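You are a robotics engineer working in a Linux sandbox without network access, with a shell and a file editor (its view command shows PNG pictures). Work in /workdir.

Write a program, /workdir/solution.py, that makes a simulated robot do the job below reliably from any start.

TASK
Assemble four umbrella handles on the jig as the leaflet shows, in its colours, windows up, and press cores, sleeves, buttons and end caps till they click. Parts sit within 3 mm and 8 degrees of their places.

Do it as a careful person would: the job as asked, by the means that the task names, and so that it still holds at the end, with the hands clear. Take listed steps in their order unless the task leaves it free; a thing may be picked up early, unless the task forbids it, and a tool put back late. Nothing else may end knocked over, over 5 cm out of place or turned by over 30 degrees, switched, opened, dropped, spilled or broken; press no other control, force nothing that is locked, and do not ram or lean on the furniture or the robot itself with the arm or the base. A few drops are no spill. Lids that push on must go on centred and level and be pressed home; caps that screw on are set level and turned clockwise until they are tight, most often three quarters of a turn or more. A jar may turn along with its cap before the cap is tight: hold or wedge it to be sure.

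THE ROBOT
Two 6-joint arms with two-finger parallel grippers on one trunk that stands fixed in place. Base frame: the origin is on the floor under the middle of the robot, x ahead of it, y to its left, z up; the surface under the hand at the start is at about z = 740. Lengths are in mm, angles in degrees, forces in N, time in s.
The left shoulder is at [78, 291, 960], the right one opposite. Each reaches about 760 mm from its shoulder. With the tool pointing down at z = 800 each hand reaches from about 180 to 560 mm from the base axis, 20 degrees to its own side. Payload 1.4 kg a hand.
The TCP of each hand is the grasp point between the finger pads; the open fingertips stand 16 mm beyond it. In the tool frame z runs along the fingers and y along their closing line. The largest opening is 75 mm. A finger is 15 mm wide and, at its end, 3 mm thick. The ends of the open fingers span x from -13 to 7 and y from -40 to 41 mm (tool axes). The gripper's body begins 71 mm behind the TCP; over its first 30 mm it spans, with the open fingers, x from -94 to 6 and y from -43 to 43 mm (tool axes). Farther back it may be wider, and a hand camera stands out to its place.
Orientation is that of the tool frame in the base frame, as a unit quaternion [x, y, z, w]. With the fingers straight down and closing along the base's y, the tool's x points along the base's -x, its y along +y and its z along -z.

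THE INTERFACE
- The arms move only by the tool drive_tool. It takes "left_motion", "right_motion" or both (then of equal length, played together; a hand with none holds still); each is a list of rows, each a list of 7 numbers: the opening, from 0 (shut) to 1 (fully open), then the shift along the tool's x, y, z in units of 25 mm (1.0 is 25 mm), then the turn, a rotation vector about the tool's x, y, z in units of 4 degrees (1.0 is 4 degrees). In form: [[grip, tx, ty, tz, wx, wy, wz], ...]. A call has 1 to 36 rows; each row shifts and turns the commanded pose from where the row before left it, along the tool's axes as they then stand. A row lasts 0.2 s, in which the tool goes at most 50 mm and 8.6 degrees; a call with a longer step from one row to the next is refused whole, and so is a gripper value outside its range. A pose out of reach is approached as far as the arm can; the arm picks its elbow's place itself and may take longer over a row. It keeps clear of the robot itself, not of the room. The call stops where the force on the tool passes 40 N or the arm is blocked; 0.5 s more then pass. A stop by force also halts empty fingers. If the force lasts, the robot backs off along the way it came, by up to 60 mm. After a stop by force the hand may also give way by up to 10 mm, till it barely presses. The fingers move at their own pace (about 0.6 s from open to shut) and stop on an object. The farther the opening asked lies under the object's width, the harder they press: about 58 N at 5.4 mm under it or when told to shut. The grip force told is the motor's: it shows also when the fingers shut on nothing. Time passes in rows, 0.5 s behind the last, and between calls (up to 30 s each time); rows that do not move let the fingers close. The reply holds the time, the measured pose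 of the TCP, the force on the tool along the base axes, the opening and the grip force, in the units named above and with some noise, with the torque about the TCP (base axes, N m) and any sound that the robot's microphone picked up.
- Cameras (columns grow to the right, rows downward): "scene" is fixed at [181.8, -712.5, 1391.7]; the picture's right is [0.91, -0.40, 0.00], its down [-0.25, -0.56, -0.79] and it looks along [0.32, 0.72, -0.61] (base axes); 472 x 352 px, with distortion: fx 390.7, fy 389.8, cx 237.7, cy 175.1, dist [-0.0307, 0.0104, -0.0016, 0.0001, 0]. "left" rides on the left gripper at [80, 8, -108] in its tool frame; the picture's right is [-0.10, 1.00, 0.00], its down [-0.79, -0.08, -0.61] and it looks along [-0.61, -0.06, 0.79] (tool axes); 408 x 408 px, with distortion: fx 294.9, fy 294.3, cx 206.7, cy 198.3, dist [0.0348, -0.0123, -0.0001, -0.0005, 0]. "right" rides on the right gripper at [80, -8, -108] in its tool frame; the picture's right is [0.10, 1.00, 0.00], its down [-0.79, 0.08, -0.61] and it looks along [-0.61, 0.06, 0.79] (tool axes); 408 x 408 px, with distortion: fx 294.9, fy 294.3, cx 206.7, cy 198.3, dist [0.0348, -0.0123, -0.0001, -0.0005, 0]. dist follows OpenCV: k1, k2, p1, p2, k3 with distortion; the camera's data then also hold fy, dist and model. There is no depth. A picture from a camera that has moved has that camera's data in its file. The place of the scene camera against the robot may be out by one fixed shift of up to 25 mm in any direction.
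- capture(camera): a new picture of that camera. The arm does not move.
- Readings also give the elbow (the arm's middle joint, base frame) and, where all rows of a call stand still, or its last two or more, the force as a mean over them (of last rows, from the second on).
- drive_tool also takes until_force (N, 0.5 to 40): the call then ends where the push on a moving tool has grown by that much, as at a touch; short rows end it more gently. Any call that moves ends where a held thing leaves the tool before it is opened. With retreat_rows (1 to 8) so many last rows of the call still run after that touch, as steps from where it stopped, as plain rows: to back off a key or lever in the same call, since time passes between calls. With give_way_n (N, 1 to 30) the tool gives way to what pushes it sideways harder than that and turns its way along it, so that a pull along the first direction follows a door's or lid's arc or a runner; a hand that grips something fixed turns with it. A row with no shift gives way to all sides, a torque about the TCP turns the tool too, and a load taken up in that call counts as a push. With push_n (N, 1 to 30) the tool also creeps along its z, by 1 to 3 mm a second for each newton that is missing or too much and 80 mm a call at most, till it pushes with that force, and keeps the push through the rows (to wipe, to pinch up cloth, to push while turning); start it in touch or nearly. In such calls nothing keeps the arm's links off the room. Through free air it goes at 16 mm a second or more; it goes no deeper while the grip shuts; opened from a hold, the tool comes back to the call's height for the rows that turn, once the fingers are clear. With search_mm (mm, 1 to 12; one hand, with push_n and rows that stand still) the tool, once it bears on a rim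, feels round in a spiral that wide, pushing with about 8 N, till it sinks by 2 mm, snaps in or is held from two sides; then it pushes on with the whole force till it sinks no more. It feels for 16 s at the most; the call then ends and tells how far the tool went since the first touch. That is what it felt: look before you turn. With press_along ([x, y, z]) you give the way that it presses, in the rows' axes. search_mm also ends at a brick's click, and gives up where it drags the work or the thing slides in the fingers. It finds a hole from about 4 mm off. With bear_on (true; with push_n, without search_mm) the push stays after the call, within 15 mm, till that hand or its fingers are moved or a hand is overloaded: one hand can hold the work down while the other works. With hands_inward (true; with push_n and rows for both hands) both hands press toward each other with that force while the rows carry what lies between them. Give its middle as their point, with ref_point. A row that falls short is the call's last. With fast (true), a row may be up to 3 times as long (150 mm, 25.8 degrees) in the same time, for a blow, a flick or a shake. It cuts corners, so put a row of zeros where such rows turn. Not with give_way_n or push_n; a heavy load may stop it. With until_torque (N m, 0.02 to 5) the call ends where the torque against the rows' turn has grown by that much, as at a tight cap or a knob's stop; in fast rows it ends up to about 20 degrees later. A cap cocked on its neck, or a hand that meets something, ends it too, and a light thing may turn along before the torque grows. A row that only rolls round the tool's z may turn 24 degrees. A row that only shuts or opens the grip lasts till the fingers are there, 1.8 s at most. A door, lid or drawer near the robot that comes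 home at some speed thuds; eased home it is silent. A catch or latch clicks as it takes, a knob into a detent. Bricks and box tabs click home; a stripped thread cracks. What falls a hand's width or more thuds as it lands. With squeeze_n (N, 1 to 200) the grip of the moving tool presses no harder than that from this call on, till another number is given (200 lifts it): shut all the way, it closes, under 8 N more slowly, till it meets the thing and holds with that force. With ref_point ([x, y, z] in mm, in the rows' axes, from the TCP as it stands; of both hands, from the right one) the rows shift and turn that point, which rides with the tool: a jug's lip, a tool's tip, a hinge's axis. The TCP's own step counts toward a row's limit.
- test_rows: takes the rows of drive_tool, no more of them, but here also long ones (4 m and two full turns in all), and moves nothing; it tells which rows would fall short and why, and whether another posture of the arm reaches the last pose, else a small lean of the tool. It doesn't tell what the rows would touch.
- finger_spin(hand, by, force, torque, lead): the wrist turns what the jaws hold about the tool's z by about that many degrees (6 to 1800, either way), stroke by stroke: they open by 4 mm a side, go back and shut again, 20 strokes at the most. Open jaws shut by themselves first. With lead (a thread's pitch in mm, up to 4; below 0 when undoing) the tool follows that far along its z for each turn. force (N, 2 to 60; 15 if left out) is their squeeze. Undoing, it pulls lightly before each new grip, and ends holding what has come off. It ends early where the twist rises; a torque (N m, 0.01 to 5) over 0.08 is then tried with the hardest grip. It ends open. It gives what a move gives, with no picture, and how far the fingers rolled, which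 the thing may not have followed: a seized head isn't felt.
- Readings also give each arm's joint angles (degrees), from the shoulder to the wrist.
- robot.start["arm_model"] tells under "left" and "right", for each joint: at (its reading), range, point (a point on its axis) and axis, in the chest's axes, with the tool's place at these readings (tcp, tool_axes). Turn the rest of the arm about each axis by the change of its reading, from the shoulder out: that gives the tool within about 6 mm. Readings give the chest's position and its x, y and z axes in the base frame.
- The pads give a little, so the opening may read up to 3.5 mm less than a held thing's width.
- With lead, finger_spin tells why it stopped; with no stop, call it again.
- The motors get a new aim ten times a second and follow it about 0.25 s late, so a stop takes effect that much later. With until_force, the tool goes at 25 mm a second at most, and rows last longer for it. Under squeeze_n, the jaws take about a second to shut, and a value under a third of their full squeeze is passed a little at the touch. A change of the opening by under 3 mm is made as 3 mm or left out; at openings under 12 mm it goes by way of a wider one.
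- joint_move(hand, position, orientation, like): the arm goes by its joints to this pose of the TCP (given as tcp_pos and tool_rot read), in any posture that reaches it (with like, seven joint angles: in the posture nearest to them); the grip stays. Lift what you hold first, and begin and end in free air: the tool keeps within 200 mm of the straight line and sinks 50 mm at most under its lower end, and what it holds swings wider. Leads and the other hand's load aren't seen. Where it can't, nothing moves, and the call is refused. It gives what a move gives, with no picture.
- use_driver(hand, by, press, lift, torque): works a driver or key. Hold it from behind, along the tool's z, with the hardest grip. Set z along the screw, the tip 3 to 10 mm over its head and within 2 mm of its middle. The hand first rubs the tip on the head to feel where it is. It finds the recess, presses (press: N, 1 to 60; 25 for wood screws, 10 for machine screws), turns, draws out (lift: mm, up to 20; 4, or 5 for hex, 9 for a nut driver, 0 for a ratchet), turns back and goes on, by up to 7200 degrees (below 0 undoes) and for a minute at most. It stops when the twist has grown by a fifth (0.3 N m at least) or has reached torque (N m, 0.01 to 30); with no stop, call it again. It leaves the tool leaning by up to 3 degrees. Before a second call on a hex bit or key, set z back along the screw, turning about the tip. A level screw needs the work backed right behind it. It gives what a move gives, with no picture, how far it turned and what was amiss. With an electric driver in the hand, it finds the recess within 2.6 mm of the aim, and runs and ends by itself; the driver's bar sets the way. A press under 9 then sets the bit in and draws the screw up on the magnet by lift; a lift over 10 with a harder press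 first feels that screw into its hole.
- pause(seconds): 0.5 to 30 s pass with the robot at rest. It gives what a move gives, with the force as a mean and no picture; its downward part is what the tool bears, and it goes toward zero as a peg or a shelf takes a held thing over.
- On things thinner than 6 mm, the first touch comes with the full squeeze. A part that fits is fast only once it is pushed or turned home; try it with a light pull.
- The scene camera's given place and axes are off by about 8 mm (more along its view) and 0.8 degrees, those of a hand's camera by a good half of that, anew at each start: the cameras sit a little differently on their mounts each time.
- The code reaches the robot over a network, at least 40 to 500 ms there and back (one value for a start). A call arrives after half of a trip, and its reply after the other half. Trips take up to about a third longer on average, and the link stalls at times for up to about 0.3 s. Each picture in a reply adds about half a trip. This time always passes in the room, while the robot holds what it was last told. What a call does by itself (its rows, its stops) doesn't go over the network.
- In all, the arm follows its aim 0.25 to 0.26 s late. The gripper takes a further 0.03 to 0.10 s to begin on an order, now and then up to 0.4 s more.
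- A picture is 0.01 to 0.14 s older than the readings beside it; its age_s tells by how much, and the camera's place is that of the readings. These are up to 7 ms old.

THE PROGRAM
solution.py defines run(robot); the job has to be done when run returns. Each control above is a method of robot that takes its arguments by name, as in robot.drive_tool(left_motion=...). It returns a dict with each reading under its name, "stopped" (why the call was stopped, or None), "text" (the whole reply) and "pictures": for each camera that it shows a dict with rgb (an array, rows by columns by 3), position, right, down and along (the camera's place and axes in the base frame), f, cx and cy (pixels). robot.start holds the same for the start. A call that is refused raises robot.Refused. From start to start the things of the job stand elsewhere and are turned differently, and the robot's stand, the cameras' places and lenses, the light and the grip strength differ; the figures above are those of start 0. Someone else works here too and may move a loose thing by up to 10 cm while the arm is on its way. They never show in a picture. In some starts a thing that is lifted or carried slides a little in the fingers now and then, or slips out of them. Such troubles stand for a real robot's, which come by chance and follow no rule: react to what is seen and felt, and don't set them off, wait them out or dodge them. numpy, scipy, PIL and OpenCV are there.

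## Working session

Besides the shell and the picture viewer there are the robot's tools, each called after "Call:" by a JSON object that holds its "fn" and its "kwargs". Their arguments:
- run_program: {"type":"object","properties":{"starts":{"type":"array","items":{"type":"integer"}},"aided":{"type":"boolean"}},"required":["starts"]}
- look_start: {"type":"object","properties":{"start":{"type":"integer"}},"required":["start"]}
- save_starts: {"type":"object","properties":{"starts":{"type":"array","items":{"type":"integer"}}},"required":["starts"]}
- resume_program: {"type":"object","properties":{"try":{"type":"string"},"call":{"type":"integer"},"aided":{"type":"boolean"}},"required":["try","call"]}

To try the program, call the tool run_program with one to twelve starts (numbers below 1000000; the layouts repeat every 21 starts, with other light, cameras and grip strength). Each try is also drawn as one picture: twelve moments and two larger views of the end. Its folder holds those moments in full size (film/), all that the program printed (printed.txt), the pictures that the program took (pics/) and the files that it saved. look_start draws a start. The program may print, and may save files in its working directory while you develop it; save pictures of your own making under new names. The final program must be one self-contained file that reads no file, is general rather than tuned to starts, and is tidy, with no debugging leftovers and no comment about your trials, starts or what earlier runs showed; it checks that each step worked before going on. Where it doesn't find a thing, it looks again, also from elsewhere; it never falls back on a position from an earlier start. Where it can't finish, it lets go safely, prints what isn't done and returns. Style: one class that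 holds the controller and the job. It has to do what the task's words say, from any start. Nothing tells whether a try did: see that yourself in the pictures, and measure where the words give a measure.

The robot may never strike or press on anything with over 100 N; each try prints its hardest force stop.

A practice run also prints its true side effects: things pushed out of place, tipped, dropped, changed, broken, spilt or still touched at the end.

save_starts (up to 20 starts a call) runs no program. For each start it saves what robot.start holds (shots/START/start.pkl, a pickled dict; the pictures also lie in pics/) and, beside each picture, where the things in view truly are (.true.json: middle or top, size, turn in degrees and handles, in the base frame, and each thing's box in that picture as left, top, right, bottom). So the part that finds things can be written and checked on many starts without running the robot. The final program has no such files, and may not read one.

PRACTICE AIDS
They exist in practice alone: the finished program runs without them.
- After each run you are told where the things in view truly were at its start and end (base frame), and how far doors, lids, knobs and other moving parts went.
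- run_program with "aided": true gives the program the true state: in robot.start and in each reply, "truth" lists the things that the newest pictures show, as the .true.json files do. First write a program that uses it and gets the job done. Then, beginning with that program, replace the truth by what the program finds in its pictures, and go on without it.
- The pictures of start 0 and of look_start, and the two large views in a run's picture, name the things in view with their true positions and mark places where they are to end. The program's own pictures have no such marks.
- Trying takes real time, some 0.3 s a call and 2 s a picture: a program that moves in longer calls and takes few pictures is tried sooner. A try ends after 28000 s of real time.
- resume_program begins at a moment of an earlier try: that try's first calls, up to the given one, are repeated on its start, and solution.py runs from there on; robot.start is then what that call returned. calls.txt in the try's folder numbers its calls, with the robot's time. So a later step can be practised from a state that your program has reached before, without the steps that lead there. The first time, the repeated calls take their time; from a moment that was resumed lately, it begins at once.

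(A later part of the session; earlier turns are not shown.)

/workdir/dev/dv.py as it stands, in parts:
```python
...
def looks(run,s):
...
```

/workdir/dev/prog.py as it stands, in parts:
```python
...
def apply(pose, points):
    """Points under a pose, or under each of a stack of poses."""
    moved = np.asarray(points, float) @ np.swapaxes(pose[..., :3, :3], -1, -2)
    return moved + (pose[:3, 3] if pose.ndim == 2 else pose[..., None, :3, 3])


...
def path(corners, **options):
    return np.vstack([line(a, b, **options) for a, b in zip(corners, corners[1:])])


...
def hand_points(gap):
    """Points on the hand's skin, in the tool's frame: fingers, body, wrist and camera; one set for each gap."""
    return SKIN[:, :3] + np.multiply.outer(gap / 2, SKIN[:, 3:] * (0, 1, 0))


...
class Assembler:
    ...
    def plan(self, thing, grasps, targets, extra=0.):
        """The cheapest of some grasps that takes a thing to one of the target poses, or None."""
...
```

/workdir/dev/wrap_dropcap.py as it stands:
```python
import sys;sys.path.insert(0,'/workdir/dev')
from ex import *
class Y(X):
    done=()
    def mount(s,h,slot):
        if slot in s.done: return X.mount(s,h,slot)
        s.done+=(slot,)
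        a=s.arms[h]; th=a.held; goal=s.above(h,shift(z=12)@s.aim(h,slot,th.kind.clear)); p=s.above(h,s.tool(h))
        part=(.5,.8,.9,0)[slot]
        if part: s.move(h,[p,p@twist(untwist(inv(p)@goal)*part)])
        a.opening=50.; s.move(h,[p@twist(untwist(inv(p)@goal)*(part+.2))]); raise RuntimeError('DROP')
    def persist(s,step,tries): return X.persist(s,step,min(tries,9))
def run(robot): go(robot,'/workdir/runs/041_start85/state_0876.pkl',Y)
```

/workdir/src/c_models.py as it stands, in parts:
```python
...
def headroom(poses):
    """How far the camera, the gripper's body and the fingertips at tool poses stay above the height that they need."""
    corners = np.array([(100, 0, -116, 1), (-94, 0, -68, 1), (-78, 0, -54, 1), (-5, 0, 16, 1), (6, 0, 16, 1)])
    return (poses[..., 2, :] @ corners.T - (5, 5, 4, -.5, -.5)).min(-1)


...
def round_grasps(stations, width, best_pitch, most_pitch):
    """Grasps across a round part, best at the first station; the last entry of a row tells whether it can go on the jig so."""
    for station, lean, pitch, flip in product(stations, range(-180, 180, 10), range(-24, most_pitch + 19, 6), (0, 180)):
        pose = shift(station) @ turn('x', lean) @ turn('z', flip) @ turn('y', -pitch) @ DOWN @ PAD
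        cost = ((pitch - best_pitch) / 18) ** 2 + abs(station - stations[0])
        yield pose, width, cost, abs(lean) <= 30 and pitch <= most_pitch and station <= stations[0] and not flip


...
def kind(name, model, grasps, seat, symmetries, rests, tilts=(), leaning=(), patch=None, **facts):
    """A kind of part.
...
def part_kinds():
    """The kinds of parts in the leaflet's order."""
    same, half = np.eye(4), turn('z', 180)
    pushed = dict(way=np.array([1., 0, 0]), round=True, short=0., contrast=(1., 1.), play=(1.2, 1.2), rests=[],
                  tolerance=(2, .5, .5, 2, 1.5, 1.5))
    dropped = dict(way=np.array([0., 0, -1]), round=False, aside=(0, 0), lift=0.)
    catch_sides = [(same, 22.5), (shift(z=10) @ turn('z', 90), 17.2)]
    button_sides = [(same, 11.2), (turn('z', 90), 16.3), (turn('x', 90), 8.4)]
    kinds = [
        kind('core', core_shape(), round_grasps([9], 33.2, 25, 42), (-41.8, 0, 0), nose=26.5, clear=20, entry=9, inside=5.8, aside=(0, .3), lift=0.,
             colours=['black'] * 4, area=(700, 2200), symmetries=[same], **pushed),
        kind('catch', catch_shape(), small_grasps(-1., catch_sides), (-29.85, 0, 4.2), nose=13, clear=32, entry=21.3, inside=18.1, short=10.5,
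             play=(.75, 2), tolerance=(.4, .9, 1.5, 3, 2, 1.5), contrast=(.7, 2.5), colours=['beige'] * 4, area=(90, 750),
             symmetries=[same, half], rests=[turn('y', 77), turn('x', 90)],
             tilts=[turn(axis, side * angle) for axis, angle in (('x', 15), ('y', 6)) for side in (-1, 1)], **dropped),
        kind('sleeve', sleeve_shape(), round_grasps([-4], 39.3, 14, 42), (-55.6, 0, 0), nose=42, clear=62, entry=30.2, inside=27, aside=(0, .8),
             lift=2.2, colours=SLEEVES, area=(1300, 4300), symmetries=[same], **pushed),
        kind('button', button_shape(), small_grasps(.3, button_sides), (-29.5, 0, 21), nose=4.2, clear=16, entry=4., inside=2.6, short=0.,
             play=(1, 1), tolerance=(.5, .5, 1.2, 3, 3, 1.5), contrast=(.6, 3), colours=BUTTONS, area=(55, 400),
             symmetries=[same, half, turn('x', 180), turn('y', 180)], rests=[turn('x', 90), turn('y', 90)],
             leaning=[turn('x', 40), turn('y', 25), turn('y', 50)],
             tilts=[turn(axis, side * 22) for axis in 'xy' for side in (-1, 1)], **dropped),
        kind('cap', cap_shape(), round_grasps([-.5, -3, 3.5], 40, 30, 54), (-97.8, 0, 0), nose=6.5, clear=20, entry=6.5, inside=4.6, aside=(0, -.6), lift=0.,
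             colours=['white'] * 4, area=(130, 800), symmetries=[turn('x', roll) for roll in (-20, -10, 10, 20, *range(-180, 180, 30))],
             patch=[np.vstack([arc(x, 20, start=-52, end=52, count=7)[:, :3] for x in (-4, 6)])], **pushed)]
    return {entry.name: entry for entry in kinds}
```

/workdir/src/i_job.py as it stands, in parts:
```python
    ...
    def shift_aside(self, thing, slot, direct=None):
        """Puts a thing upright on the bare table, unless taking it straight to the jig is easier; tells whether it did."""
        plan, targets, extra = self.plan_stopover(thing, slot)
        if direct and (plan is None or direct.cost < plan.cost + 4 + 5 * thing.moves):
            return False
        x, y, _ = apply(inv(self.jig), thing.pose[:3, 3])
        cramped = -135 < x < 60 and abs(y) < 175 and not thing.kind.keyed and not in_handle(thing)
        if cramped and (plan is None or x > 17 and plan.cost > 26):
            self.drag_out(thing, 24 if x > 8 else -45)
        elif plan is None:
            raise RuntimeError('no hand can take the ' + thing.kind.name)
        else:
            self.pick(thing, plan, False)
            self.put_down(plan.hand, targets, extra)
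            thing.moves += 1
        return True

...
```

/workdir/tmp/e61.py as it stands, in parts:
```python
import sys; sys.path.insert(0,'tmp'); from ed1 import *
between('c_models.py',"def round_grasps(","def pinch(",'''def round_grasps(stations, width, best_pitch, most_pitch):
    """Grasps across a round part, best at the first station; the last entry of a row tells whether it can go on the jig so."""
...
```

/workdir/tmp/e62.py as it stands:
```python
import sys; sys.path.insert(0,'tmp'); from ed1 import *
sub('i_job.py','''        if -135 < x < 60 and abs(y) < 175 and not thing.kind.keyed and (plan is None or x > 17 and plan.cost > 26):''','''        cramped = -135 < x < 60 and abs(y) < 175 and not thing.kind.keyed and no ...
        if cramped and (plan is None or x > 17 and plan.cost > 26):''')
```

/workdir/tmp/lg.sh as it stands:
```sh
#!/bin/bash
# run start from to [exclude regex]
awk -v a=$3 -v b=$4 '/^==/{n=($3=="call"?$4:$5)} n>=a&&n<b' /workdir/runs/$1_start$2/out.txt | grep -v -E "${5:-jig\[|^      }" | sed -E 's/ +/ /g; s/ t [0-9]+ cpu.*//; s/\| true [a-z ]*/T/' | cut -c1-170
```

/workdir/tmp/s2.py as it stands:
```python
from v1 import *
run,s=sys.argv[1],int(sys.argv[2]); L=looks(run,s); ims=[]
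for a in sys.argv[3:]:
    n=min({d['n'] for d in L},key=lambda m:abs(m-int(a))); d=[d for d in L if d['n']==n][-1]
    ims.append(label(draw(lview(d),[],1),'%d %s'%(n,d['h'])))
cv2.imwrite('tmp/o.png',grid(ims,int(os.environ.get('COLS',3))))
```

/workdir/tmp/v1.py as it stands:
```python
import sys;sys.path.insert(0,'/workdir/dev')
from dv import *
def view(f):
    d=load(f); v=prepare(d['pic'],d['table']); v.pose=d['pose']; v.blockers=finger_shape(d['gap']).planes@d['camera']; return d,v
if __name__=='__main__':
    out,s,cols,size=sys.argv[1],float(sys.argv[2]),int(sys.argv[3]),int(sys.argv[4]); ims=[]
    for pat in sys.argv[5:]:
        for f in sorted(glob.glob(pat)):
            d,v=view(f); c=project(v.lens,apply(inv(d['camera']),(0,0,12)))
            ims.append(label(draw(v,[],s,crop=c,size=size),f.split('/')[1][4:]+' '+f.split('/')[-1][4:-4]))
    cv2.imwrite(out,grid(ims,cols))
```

```bash
cd /workdir && bash tmp/lg.sh 046 85 1254 3000 "jig\[|slide|nudge|grip\[" | head -40; bash tmp/lg.sh 046 85 994 1000 "xxx";  bash tmp/lg.sh 046 85 1138 1140 "xxx"; bash tmp/lg.sh 046 85 1169 1170 "xxx"; bash tmp/lg.sh 046 85 1203 1235 "xxx"
```

```text
== cap 3 call 1254
 inspect[1254+5] white cap (304 86 757) yaw -120 tilt 0 s0.84 -> (302 86 758) yaw -121 tilt 0 s0.84 T(304 88 760) yaw 148.0 tilt 90
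 pick[1259] left cost 0.0 w 40.0 open 54.0 [ -7.1 0. 4.3 0. -30. 0. ] tool [ -31. -18. -118.]
 locate[1261] cap True [ 0.42 0.52 0.89 0. -0.04 -0.02] T(304 88 760) yaw 148.0 tilt 90
 locate[1263] cap True [-0.44 -0.02 0.76 -0. 0.65 0.04] T(304 88 760) yaw 148.0 tilt 90
 locate[1265] cap True [-0.22 -0.19 0.45 -0.01 0.03 -0.09] T(304 88 760) yaw 148.0 tilt 90
 settle 0.85 in 3 
Trying again: DROP
 in fit_part < persist call 1272
== cap 3 call 1275
 locate[1278] cap True [-3.04 -0.6 0.11 0.01 0.7 0.5 ] T(313 112 747) yaw -159.0 tilt 180
 locate[1280] cap True [ 1.17 0.8 0.54 -0.01 -0.21 -0.51] T(313 112 747) yaw -159.0 tilt 180
 locate[1278] cap True [-1.47 -1.02 -0.65 0.01 0.21 0.6 ] T(313 112 747) yaw -159.0 tilt 180
 locate[1280] cap True [ 1.48 1. 0.66 -0.01 -0.24 -0.59] T(313 112 747) yaw -159.0 tilt 180
 inspect[1275+5] white cap (322 69 750) yaw -97 tilt 1 s0.84 -> (313 113 747) yaw 32 tilt 91 s0.65 T(313 112 747) yaw -159.0 tilt 180
 stage? white cap (313 113 747) yaw 32 tilt 91 s0.65 direct None
 pick[1280] left cost 5.6 w 40.0 open 54.0 [ 11.1 -0. 2. 73.2 -0. 164.4] tool [ 42. 25. -114.]
 locate[1283] cap True [-0.53 0.46 0.12 0.02 -1.1 -1.44] T(313 112 747) yaw -159.0 tilt 180
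 locate[1285] cap True [-0.8 0.13 0.3 0.06 -1.21 0.07] T(313 112 747) yaw -159.0 tilt 180
 locate[1287] cap True [-0.01 -0.08 -0.14 0.89 0.52 0.37] T(313 112 747) yaw -159.0 tilt 180
 settle 10.98 in 6 [-7.67 0.49 7.12 -0.31 -1.45 -0.47]
Trying again: the fingers do not get round the cap
 in pick < shift_aside < fit_part < persist call 1293
== cap 3 call 1295
 locate[1297] cap True [-1.78 -0.03 1.6 0.01 -0.27 1.65] T(313 112 747) yaw -159.0 tilt 180
 locate[1299] cap True [ 1.79 -0.17 -1.44 -0.01 0.19 -1.26] T(313 112 747) yaw -159.0 tilt 180
 locate[1297] cap True [-1.88 0.1 1.46 0.01 -0.18 1.38] T(313 112 747) yaw -159.0 tilt 180
 locate[1299] cap True [ 1.87 -0.15 -1.47 -0.01 0.18 -1.36] T(313 112 747) yaw -159.0 tilt 180
 inspect[1295+4] white cap (313 113 746) yaw -46 tilt 91 s0.65 -> (312 113 747) yaw 5 tilt 91 s0.95 T(313 112 747) yaw -159.0 tilt 180
 stage? white cap (312 113 747) yaw 5 tilt 91 s0.95 direct None
 pick[1299] left cost 6.5 w 40.0 open 54.0 [ 11.2 -0. 1.2 81.7 -0. 160.4] tool [-19. 33. 58.]
 locate[1302] cap True [-0.57 -0.09 -0.61 0.59 -0.9 1.53] T(313 112 747) yaw -159.0 tilt 180
 locate[1304] cap True [-0.57 -0.42 -0.96 -0.2 -0.35 -0.01] T(313 112 747) yaw -159.0 tilt 180
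 locate[1306] cap True [-0.17 1.48 0.96 0.63 0.44 -0.91] T(313 112 747) yaw -159.0 tilt 180
 settle 13.10 in 6 [-8.81 0.86 8.64 -0.8 -1.09 -0.84]
Trying again: the fingers do not get round the cap
 in pick < shift_aside < fit_part < persist call 1312
Not done: cap of handle 3, cap of handle 4
== end call 1315
drag left [ 0.07 0.3 0.07 -0.24 0.3 0.19 0.22 0.3 -0.17 0.3 0.3 0.14]
== cap 2 call 994
 jig[996] True Q 0.69 [ 0.01 -0.24 0.13 0.2 -0.11 -0.18]
 jig[998] True Q 0.74 [-0.63 -0.57 0.36 -0.13 0.09 -0.03]
 locate[996] cap True [-4.33 -2.22 0.86 -0.02 2.71 1.35] T(446 372 747) yaw 179.0 tilt 180
 locate[998] cap True [ 3.26 2.05 -0.68 0.12 -3.04 1.2 ] T(446 372 747) yaw 179.0 tilt 180
 locate[996] cap True [-3.56 -2.14 1.01 0.04 3.21 -1.16] T(446 372 747) yaw 179.0 tilt 180
 locate[998] cap True [ 3.61 2.21 -0.8 -0.01 -3.04 1.11] T(446 372 747) yaw 179.0 tilt 180
 inspect[994+4] white cap (444 319 750) yaw -2 tilt 0 s0.83 -> (446 372 745) yaw -41 tilt 92 s0.72 T(446 372 747) yaw 179.0 tilt 180
 stage? white cap (446 372 745) yaw -41 tilt 92 s0.72 direct None
 pick[998] left cost 7.5 w 40.0 open 54.0 [ 11.1 -0. 2. 73.2 -0. 164.4] tool [-41. 25. 114.]
 jig[1001] True Q 0.78 [ 0.27 -0.13 2.16 -0.28 0.02 0.12]
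 locate[1001] cap True [-0.39 0.03 -0.38 0.05 -1.29 -0.45] T(446 372 747) yaw 179.0 tilt 180
 jig[1003] False Q 0.00 [0. 0. 0. 0. 0. 0.]
 locate[1003] cap True [-0.27 -0.35 -0.3 0.06 -1.29 0.13] T(446 372 747) yaw 179.0 tilt 180
 jig[1005] False Q 0.00 [ 0. -0. 0. 0. -0. -0.]
 locate[1005] cap True [-0.21 0.31 0.44 -0.81 0.08 0.12] T(446 372 747) yaw 179.0 tilt 180
 settle 9.64 in 6 [-5.71 0.7 6.67 -0.58 -0.86 0.57]
Trying again: the fingers do not get round the cap
 in pick < shift_aside < fit_part < persist call 1011
== cap 3 call 1138
 jig[1141] True Q 0.69 [-0.07 -1.06 0.32 -0.05 -0.02 -0.08]
 jig[1143] True Q 0.61 [-0.44 -0.67 -0.8 -0.01 0.06 -0.1 ]
 locate[1141] cap True [-8.33 2.97 -2.82 0.01 -5.5 -1.76] T(329 66 747) yaw 27.0 tilt 180
 locate[1143] cap True [ 3.38 -0.87 -0.93 -0. 3.66 1.27] T(329 66 747) yaw 27.0 tilt 180
 locate[1141] cap True [-5.16 1.53 1.02 -0.02 -5.56 -2.02] T(329 66 747) yaw 27.0 tilt 180
 locate[1143] cap True [ 5.15 -1.35 -1.49 0.01 5.56 1.91] T(329 66 747) yaw 27.0 tilt 180
 inspect[1138+5] white cap (410 76 750) yaw -8 tilt 1 s0.88 -> (329 66 747) yaw 19 tilt 92 s0.78 T(329 66 747) yaw 27.0 tilt 180
 stage? white cap (329 66 747) yaw 19 tilt 92 s0.78 direct None
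 pick[1143] left cost 5.7 w 40.0 open 54.0 [ 11.1 -0. 2. 73.2 -0. 164.4] tool [ 51. 14. -142.]
 jig[1145] True Q 0.69 [ 0.79 -1.05 0.97 -0.14 -0.16 -0.03]
 locate[1145] cap True [-0.33 0.59 -0.1 1.46 -0.52 -0.05] T(329 66 747) yaw 27.0 tilt 180
 jig[1147] False Q 0.00 [ 0. -0. 0. 0. 0. 0.]
 locate[1147] cap True [-0.53 0.34 0.12 -1.45 -1.01 0.02] T(329 66 747) yaw 27.0 tilt 180
 jig[1149] False Q 0.00 [ 0. -0. 0. 0. -0. 0.]
 locate[1149] cap True [-0.21 -0.77 -0.23 -0.19 -0.53 -0.05] T(329 66 747) yaw 27.0 tilt 180
 settle 7.71 in 6 [-5.27 0.17 5.06 -0.21 -0.86 -0.05]
Trying again: the fingers do not get round the cap
 in pick < shift_aside < fit_part < persist call 1155
== cap 3 call 1169
 jig[1176] True Q 0.65 [-0.12 -0.94 0.43 -0.07 -0.02 -0.09]
 jig[1178] True Q 0.66 [-0.38 1.15 -0.28 0.11 0.09 0.07]
 locate[1176] cap True [-2.85 1.25 -0.11 -0.01 0.63 -0.65] T(329 66 747) yaw 27.0 tilt 180
 locate[1178] cap True [ 1.52 -0.8 0.48 0. 0.73 -0.11] T(329 66 747) yaw 27.0 tilt 180
 locate[1176] cap True [-1.78 0.92 -0.52 -0. -0.7 0.07] T(329 66 747) yaw 27.0 tilt 180
 locate[1178] cap True [ 1.77 -0.9 0.53 -0. 0.83 -0.24] T(329 66 747) yaw 27.0 tilt 180
 inspect[1169+9] white cap (329 67 747) yaw -106 tilt 90 s0.81 -> (329 66 746) yaw 95 tilt 90 s0.93 T(329 66 747) yaw 27.0 tilt 180
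 stage? white cap (329 66 746) yaw 95 tilt 90 s0.93 direct None
 pick[1178] left cost 6.8 w 40.0 open 54.0 [ 11.1 -0.4 2. -71.3 14. -160.2] tool [ 40. 28. -104.]
 jig[1181] True Q 0.68 [ 0.6 -0.68 0.59 0.01 -0.07 -0.12]
 locate[1181] cap True [-0.29 0.35 0.16 -2.52 -0.29 -0.51] T(329 66 747) yaw 27.0 tilt 180
 jig[1183] False Q 0.00 [0. 0. 0. 0. 0. 0.]
 locate[1183] cap True [-0.32 0.05 -0.28 0.07 -0.7 -0.46] T(329 66 747) yaw 27.0 tilt 180
 jig[1185] False Q 0.00 [ 0. 0. 0. -0. -0. 0.]
 locate[1185] cap True [-0.09 -0.03 0.33 0.05 -0.61 -0.28] T(329 66 747) yaw 27.0 tilt 180
 settle 11.42 in 6 [-8.41 1.85 7.04 -0.28 -1.13 -0.4 ]
Trying again: the fingers do not get round the cap
 in pick < shift_aside < fit_part < persist call 1191
== cap 3 call 1203
 jig[1207] True Q 0.62 [-0.06 0.11 0.66 -0. -0.03 0.02]
 jig[1209] True Q 0.61 [ 0.09 -0.82 -0.3 -0.02 0.06 -0.12]
 locate[1207] cap True [-4.03 1.42 1.95 -0.07 1.55 -0.77] T(329 66 747) yaw 27.0 tilt 180
 locate[1209] cap True [ 1.22 -0.54 -0.67 0.01 0.42 0.35] T(329 66 747) yaw 27.0 tilt 180
 locate[1207] cap True [-1.82 0.77 0.93 0. -0.34 -0.38] T(329 66 747) yaw 27.0 tilt 180
 locate[1209] cap True [ 1.83 -0.75 -0.94 -0. 0.36 0.38] T(329 66 747) yaw 27.0 tilt 180
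 inspect[1203+6] white cap (328 67 746) yaw 23 tilt 88 s0.79 -> (329 66 747) yaw 52 tilt 91 s0.77 T(329 66 747) yaw 27.0 tilt 180
 stage? white cap (329 66 747) yaw 52 tilt 91 s0.77 direct None
 pick[1209] left cost 7.5 w 40.0 open 54.0 [ 11.2 0.2 1.2 79.4 13.6 155.9] tool [-25. 32. 77.]
 jig[1214] True Q 0.66 [-0.9 -1.01 -0.55 -0.01 0.12 -0.11]
 locate[1214] cap True [-0.68 -0.14 -0.72 -2.59 -2.32 -2.8 ] T(329 66 747) yaw 27.0 tilt 180
 jig[1216] False Q 0.00 [ 0. 0. 0. -0. 0. -0.]
 locate[1216] cap True [-0.34 -0.35 0.69 -0.79 2.17 0.6 ] T(329 66 747) yaw 27.0 tilt 180
 jig[1218] False Q 0.00 [-0. 0. 0. -0. 0. 0.]
 locate[1218] cap True [ 0.03 -1.01 -0.78 -0.61 0.36 1.2 ] T(329 66 747) yaw 27.0 tilt 180
 settle 0.81 in 2 
 grip[1224] gap 39.0 Q 0.68 [-0.21 -0. -1.19 0.17 0.13 0.05] 
 settle 0.90 in 0 
 STAGED white cap (280 -50 759) yaw 75 tilt 1 s0.77 call 1231
== cap 3 call 1231
 jig[1233] True Q 0.67 [ 0.18 -1.11 0.26 -0.03 -0.04 -0.14]
 jig[1235] False Q 0.00 [ 0. 0. 0. -0. -0. 0.]
 locate[1233] cap True [-0.42 0.42 0.23 -0.01 -1.18 -0.07] T(270 -79 747) yaw -161.0 tilt 180
 locate[1235] cap True [-0.11 -0.32 -0.32 0. 0.49 -0.25] T(270 -79 747) yaw -161.0 tilt 180
 locate[1233] cap True [ 0.03 0.35 0.36 0. -0.51 0.24] T(270 -79 747) yaw -161.0 tilt 180
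 locate[1235] cap True [-0.04 -0.34 -0.36 -0. 0.5 -0.24] T(270 -79 747) yaw -161.0 tilt 180
 inspect[1231+4] white cap (280 -50 759) yaw 75 tilt 1 s0.77 -> (270 -79 747) yaw 12 tilt 91 s0.84 T(270 -79 747) yaw -161.0 tilt 180
 stage? white cap (270 -79 747) yaw 12 tilt 91 s0.84 direct None
 pick[1235] right cost 7.0 w 40.0 open 54.0 [ 11.2 -0. 1.2 81.7 -0. 160.4] tool [-28. 29. 87.]
 jig[1238] False Q 0.00 [ 0. 0. 0. -0. 0. 0.]
 locate[1238] cap True [ 0.28 -0.58 0.28 0.03 -1.4 2.02] T(270 -79 747) yaw -161.0 tilt 180
 jig[1240] False Q 0.00 [ 0. 0. 0. 0. -0. 0.]
 locate[1240] cap True [-0.09 0.8 -0.96 -9.18 0.96 1.16] T(270 -79 747) yaw -161.0 tilt 180
 jig[1242] False Q 0.00 [ 0. -0. -0. 0. 0. -0.]
 locate[1242] cap True [-0.06 0.25 0.59 -0.4 0.21 0.15] T(270 -79 747) yaw -161.0 tilt 180
 settle 0.90 in 2 
 grip[1248] gap 39.2 Q 0.51 [-1.12 -0.05 0.59 0.03 -0.11 -0.02] 
 settle 0.48 in 0 
 STAGED white cap (304 86 757) yaw -120 tilt 0 s0.84 call 1254
```

```bash
cd /workdir && python tmp/s2.py 046 85 1005 1149 1185 1287 1306 1218 && cat > tmp/c5.py <<'EOF'
from v1 import *
L=looks('046',85)
for n in (1005,1149,1185,1287,1306,1218,1242,1032,1045):
    d=[d for d in L if d['n']==n]
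    if not d: continue
    d=d[-1]; T=d['pose']@inv(d['camera']); P=apply(T,hand_points(d['gap'])); i=P[:,2].argmin()
    print(n,T[:3,3].round(),'z',T[:3,2].round(2),'x',T[:3,0].round(2),'low',P[i].round(),SKIN[i],'back',apply(T,(-94,0,-68)).round(),'cam',apply(T,(100,0,-116)).round(),'lag',(d['c']-d['q']).round(1),'q',d['q'].round())
EOF
python tmp/c5.py
```

```text
1005 [445. 374. 764.] z [ 0.34 -0.59 -0.73] x [ 0.37 -0.63  0.68] low [474. 383. 749.] [-5.  -2.8 16.  -1. ] back [387. 473. 750.] cam [443. 380. 917.] lag [-0.3  1.6 -0.8 -1.7 -0.6 -0.4] q [-31.  51. 104.  30.  48.  88.]
1149 [327.  65. 764.] z [ 0.57  0.34 -0.75] x [0.65 0.37 0.66] low [347.  42. 748.] [-5.   2.8 16.   1. ] back [227.   7. 752.] cam [325.  62. 917.] lag [ 0.3  1.3  0.7 -1.6  0.8 -0.7] q [ 64.  46. 114.  26. 132. -86.]
1185 [327.  66. 767.] z [ 0.26  0.64 -0.72] x [0.29 0.66 0.69] low [324. -58. 751.] [-94.  46. -68.   0.] back [282. -40. 751.] cam [326.  58. 920.] lag [ 0.3  2.  -0.8 -2.   0.4  0.6] q [ 59.  67.  72.  75. 124. -46.]
1287 [313. 110. 768.] z [ 0.33  0.61 -0.72] x [0.38 0.61 0.69] low [294. -12. 751.] [-94.  46. -68.   0.] back [255.  11. 752.] cam [313. 101. 921.] lag [ 0.3  1.9 -0.7 -1.9  0.3  0.4] q [ 59.  55.  97.  58. 127. -54.]
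1306 [315. 112. 774.] z [-0.33 -0.54 -0.77] x [-0.35 -0.69  0.63] low [337.  93. 757.] [-5.  -2.8 16.  -1. ] back [370. 214. 767.] cam [318. 106. 927.] lag [-0.1  2.5 -0.4 -2.8  0.4 -0.4] q [ 12.  46. 110.  43.  54.  68.]
1218 [328.  68. 760.] z [-0.12 -0.6  -0.79] x [-0.2  -0.77  0.61] low [298.  69. 743.] [-5.   2.8 16.   1. ] back [355. 181. 757.] cam [322.  60. 913.] lag [ 0.5  1.2 -0.9 -0.9  1.1 -0.7] q [ 18.  42. 123.  14.  54.  95.]
1242 [273. -76. 761.] z [-0.14 -0.57 -0.81] x [-0.1  -0.8   0.59] low [301. -86. 744.] [-5.  -2.8 16.  -1. ] back [292.  38. 761.] cam [280. -90. 914.] lag [-0.3  1.3 -1.   1.  -0.7  0.6] q [ 57.  63.  75.  74. 101. -22.]
1032 [406. 202. 803.] z [ 0.85  0.05 -0.53] x [-0.53 -0.01 -0.85] low [233. 163. 780.] [ 112.  -32. -136.    0.] back [399. 200. 919.] cam [255. 196. 780.] lag [-0.6  4.3 -1.7  1.7 -2.7 -0. ] q [ 24.  22. 152. -45. 113.  14.]
1045 [405. 201. 802.] z [ 0.83  0.   -0.55] x [-0.55 -0.   -0.83] low [230. 232. 784.] [ 112.   32. -136.    0.] back [401. 201. 918.] cam [253. 200. 783.] lag [-1.2  4.5 -1.6  0.6 -2.3  1.2] q [ 22.  21. 152. -44. 109.  13.]
```

```bash
cd /workdir && cat > tmp/e63.py <<'EOF'
import sys; sys.path.insert(0,'tmp'); from ed1 import *
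sub('c_models.py',"round_grasps([-.5, -3, 3.5], 40","round_grasps([-.5, -4.5, 4.5], 40")
sub('c_models.py',"- (5, 5, 4, -.5, -.5))","- (5, 15, 4, -.5, -.5))")
sub('i_job.py',"        if cramped and (plan is None or x > 17 and plan.cost > 26):","        if cramped and (plan is None or plan.cost > (14 if thing.kind.round else 26 if x > 17 else np.inf)):")
EOF
python tmp/e63.py && python build.py && sed -i 's/min(tries,9)/min(tries,14)/' solution.py dev/wrap_dropcap.py
```

```text
(no output)
```

Call:
{"fn": "resume_program", "kwargs": {"try": "041_start85", "call": 876, "aided": true}}

```text
start 85: the program ran to its end; ended at 2295 s after 424 calls; force stops 0; side effects: none; picture: runs/047_start85/film.png
truly, at the start (base frame, mm): beige catch middle [588.0, -144.0, 753.0], turned 40.0 degrees; beige catch middle [533.0, -87.0, 753.0], turned 83.0 degrees; beige catch middle [398.0, -38.0, 753.0], turned -128.0 degrees; beige catch middle [402.0, 122.0, 753.0], turned -38.0 degrees; sprung core middle [360.0, -104.0, 767.0], turned -179.0 degrees; sprung core middle [361.0, -166.0, 767.0], turned -179.0 degrees; sprung core middle [362.0, -228.0, 767.0], turned -179.0 degrees; sprung core middle [363.0, -290.0, 767.0], turned -179.0 degrees; black grip sleeve middle [365.0, 267.0, 770.0], turned -178.0 degrees; blue grip sleeve middle [361.0, 391.0, 770.0], turned -178.0 degrees; pink grip sleeve middle [363.0, 329.0, 770.0], turned -178.0 degrees; teal grip sleeve middle [367.0, 205.0, 770.0], turned -178.0 degrees; red button middle [581.0, 18.0, 744.0], turned 13.0 degrees; white button middle [296.0, -248.0, 744.0], turned 32.0 degrees; yellow button middle [571.0, -297.0, 744.0], turned 143.0 degrees; end cap middle [520.0, 375.0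, 770.0], turned -152.0 degrees
truly, at the end (base frame, mm): blue grip sleeve middle [468.0, 160.0, 782.0], turned 110.0 degrees; pink grip sleeve middle [468.0, 80.0, 782.0], turned 137.0 degrees; teal grip sleeve middle [468.0, 0.0, 782.0], turned 108.0 degrees; black button middle [495.0, 79.0, 803.0], turned 0.0 degrees; yellow button middle [494.0, 0.0, 803.0], turned 179.0 degrees; end cap middle [425.0, 0.0, 782.0], turned -112.0 degrees; end cap middle [425.0, 80.0, 782.0], turned -90.0 degrees; sleeve holder middle [367.0, 297.0, 747.0], turned -88.0 degrees; core holder middle [362.0, -197.0, 750.0], turned -89.0 degrees; ring holder middle [470.0, -190.0, 751.0], turned -90.0 degrees
```

```bash
cd /workdir && bash tmp/lg.sh 047 85 990 3000 "jig\[|settle|locate|slide|nudge|grip\[|stage\?|^==" | head -90
```

```text
 inspect[999+4] white cap (445 317 750) yaw -3 tilt 0 s0.81 -> (381 240 754) yaw 98 tilt 91 s0.77 T(381 244 760) yaw -75.0 tilt 9
 pick[1003] left cost 1.3 w 40.0 open 54.0 [ -8.1 -0.4 2. 9.4 -47.9 -4.2] tool [-34. 21. 106.]
Trying again: DROP
 in fit_part < persist call 1021
 inspect[1024+4] white cap (408 157 750) yaw -0 tilt 1 s0.73 -> (338 88 745) yaw -132 tilt 91 s0.64 T(339 89 747) yaw -177.0 tilt 0
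 pick[1028] left cost 7.1 w 40.0 open 54.0 [-12.2 -0.2 1.2 9.2 -53.9 -4.7] tool [ 39. 18. -125.]
 mount[1038]
 entered[1060] [ 0. -0.5]
 [1066] REPLY heard: snap
 press[1067] True at [22. 0. -0.] of 34.9 [1.6 0.22 0.79]
 MOUNTED cap 2 clicks 15
 inspect[1070+14] white cap (407 59 750) yaw -10 tilt 10 s0.77 -> NONE T(425 160 782) yaw -91.0 tilt 90
STOCK call 1137 fixtures [[366.0, 296.0, 745.0], [362.0, -197.0, 745.0], 'tray (466 -191 750) yaw 0 tilt 1', [521.0, 406.0, 745.0], [698.0, 726.0, 880.0], [727.0, 137.0, 
 white cap (444 370 750) yaw 17 tilt 92 s0.97
 inspect[1137+4] white cap (444 370 750) yaw 17 tilt 92 s0.97 -> (445 371 746) yaw 134 tilt 89 s0.88 T(445 371 747) yaw -175.0 tilt 180
 pick[1141] left cost 21.2 w 40.0 open 48.0 [ 12.2 -1.2 -0.2 -43.4 101.4 -85.1] tool [-26. 30. 77.]
 STAGED white cap (275 60 746) yaw 63 tilt 90 s0.88 call 1164
 inspect[1164+5] white cap (275 60 746) yaw 63 tilt 90 s0.88 -> (276 61 748) yaw 24 tilt 91 s0.79 T(276 60 747) yaw 179.0 tilt 180
 pick[1169] left cost 7.1 w 40.0 open 54.0 [ 12.2 -0. 1.2 81.7 -0. 160.4] tool [-3. 37. 10.]
 STAGED white cap (276 7 759) yaw 90 tilt 1 s0.79 call 1189
 inspect[1189+5] white cap (276 7 759) yaw 90 tilt 1 s0.79 -> (282 7 760) yaw 89 tilt 1 s0.77 T(282 6 760) yaw 109.0 tilt 90
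 pick[1194] right cost 0.0 w 40.0 open 54.0 [ -7.1 0. 4.3 0. -30. 0. ] tool [ 24. -24. 87.]
Trying again: DROP
 in fit_part < persist call 1206
 inspect[1209+5] white cap (307 7 750) yaw 72 tilt 1 s0.77 -> (281 -32 748) yaw -118 tilt 90 s0.74 T(281 -33 747) yaw 99.0 tilt 180
 pick[1214] left cost 7.1 w 40.0 open 54.0 [ 12.2 -0. 1.2 81.7 -0. 160.4] tool [-6. 35. 20.]
 STAGED white cap (280 -184 758) yaw 106 tilt 0 s0.74 call 1233
 inspect[1233+5] white cap (280 -184 758) yaw 106 tilt 0 s0.74 -> (295 -210 747) yaw 110 tilt 90 s0.81 T(296 -209 747) yaw 4.0 tilt 180
 pick[1238] right cost 10.4 w 40.0 open 54.0 [ 12.2 -0. 1.2 81.7 -0. 160.4] tool [-1. 36. -1.]
 STAGED white cap (333 62 757) yaw -120 tilt 0 s0.81 call 1260
 inspect[1260+5] white cap (333 62 757) yaw -120 tilt 0 s0.81 -> (335 57 759) yaw -120 tilt 1 s0.81 T(336 58 760) yaw 74.0 tilt 90
 pick[1265] left cost 0.0 w 40.0 open 54.0 [ -7.1 0. 4.3 0. -30. 0. ] tool [ -33. -19. -117.]
 mount[1275]
 entered[1290] [ 0. -0.5]
 [1295] REPLY heard: snap
 press[1296] True at [22. 0. -0.] of 27.6 [ 2.15 -0.06 0.22]
 MOUNTED cap 3 clicks 16
All four handles are assembled.
drag left [ 0.01 0.01 -0.04 -0.01 0.05 -0.05 0.05 -0.13 0.02 0.21 0.12 0.07]
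drag right [-0. 0.16 -0. -0.03 -0.09 -0.01 -0.07 0.12 -0.09 0.22 0.13 0.03]
```

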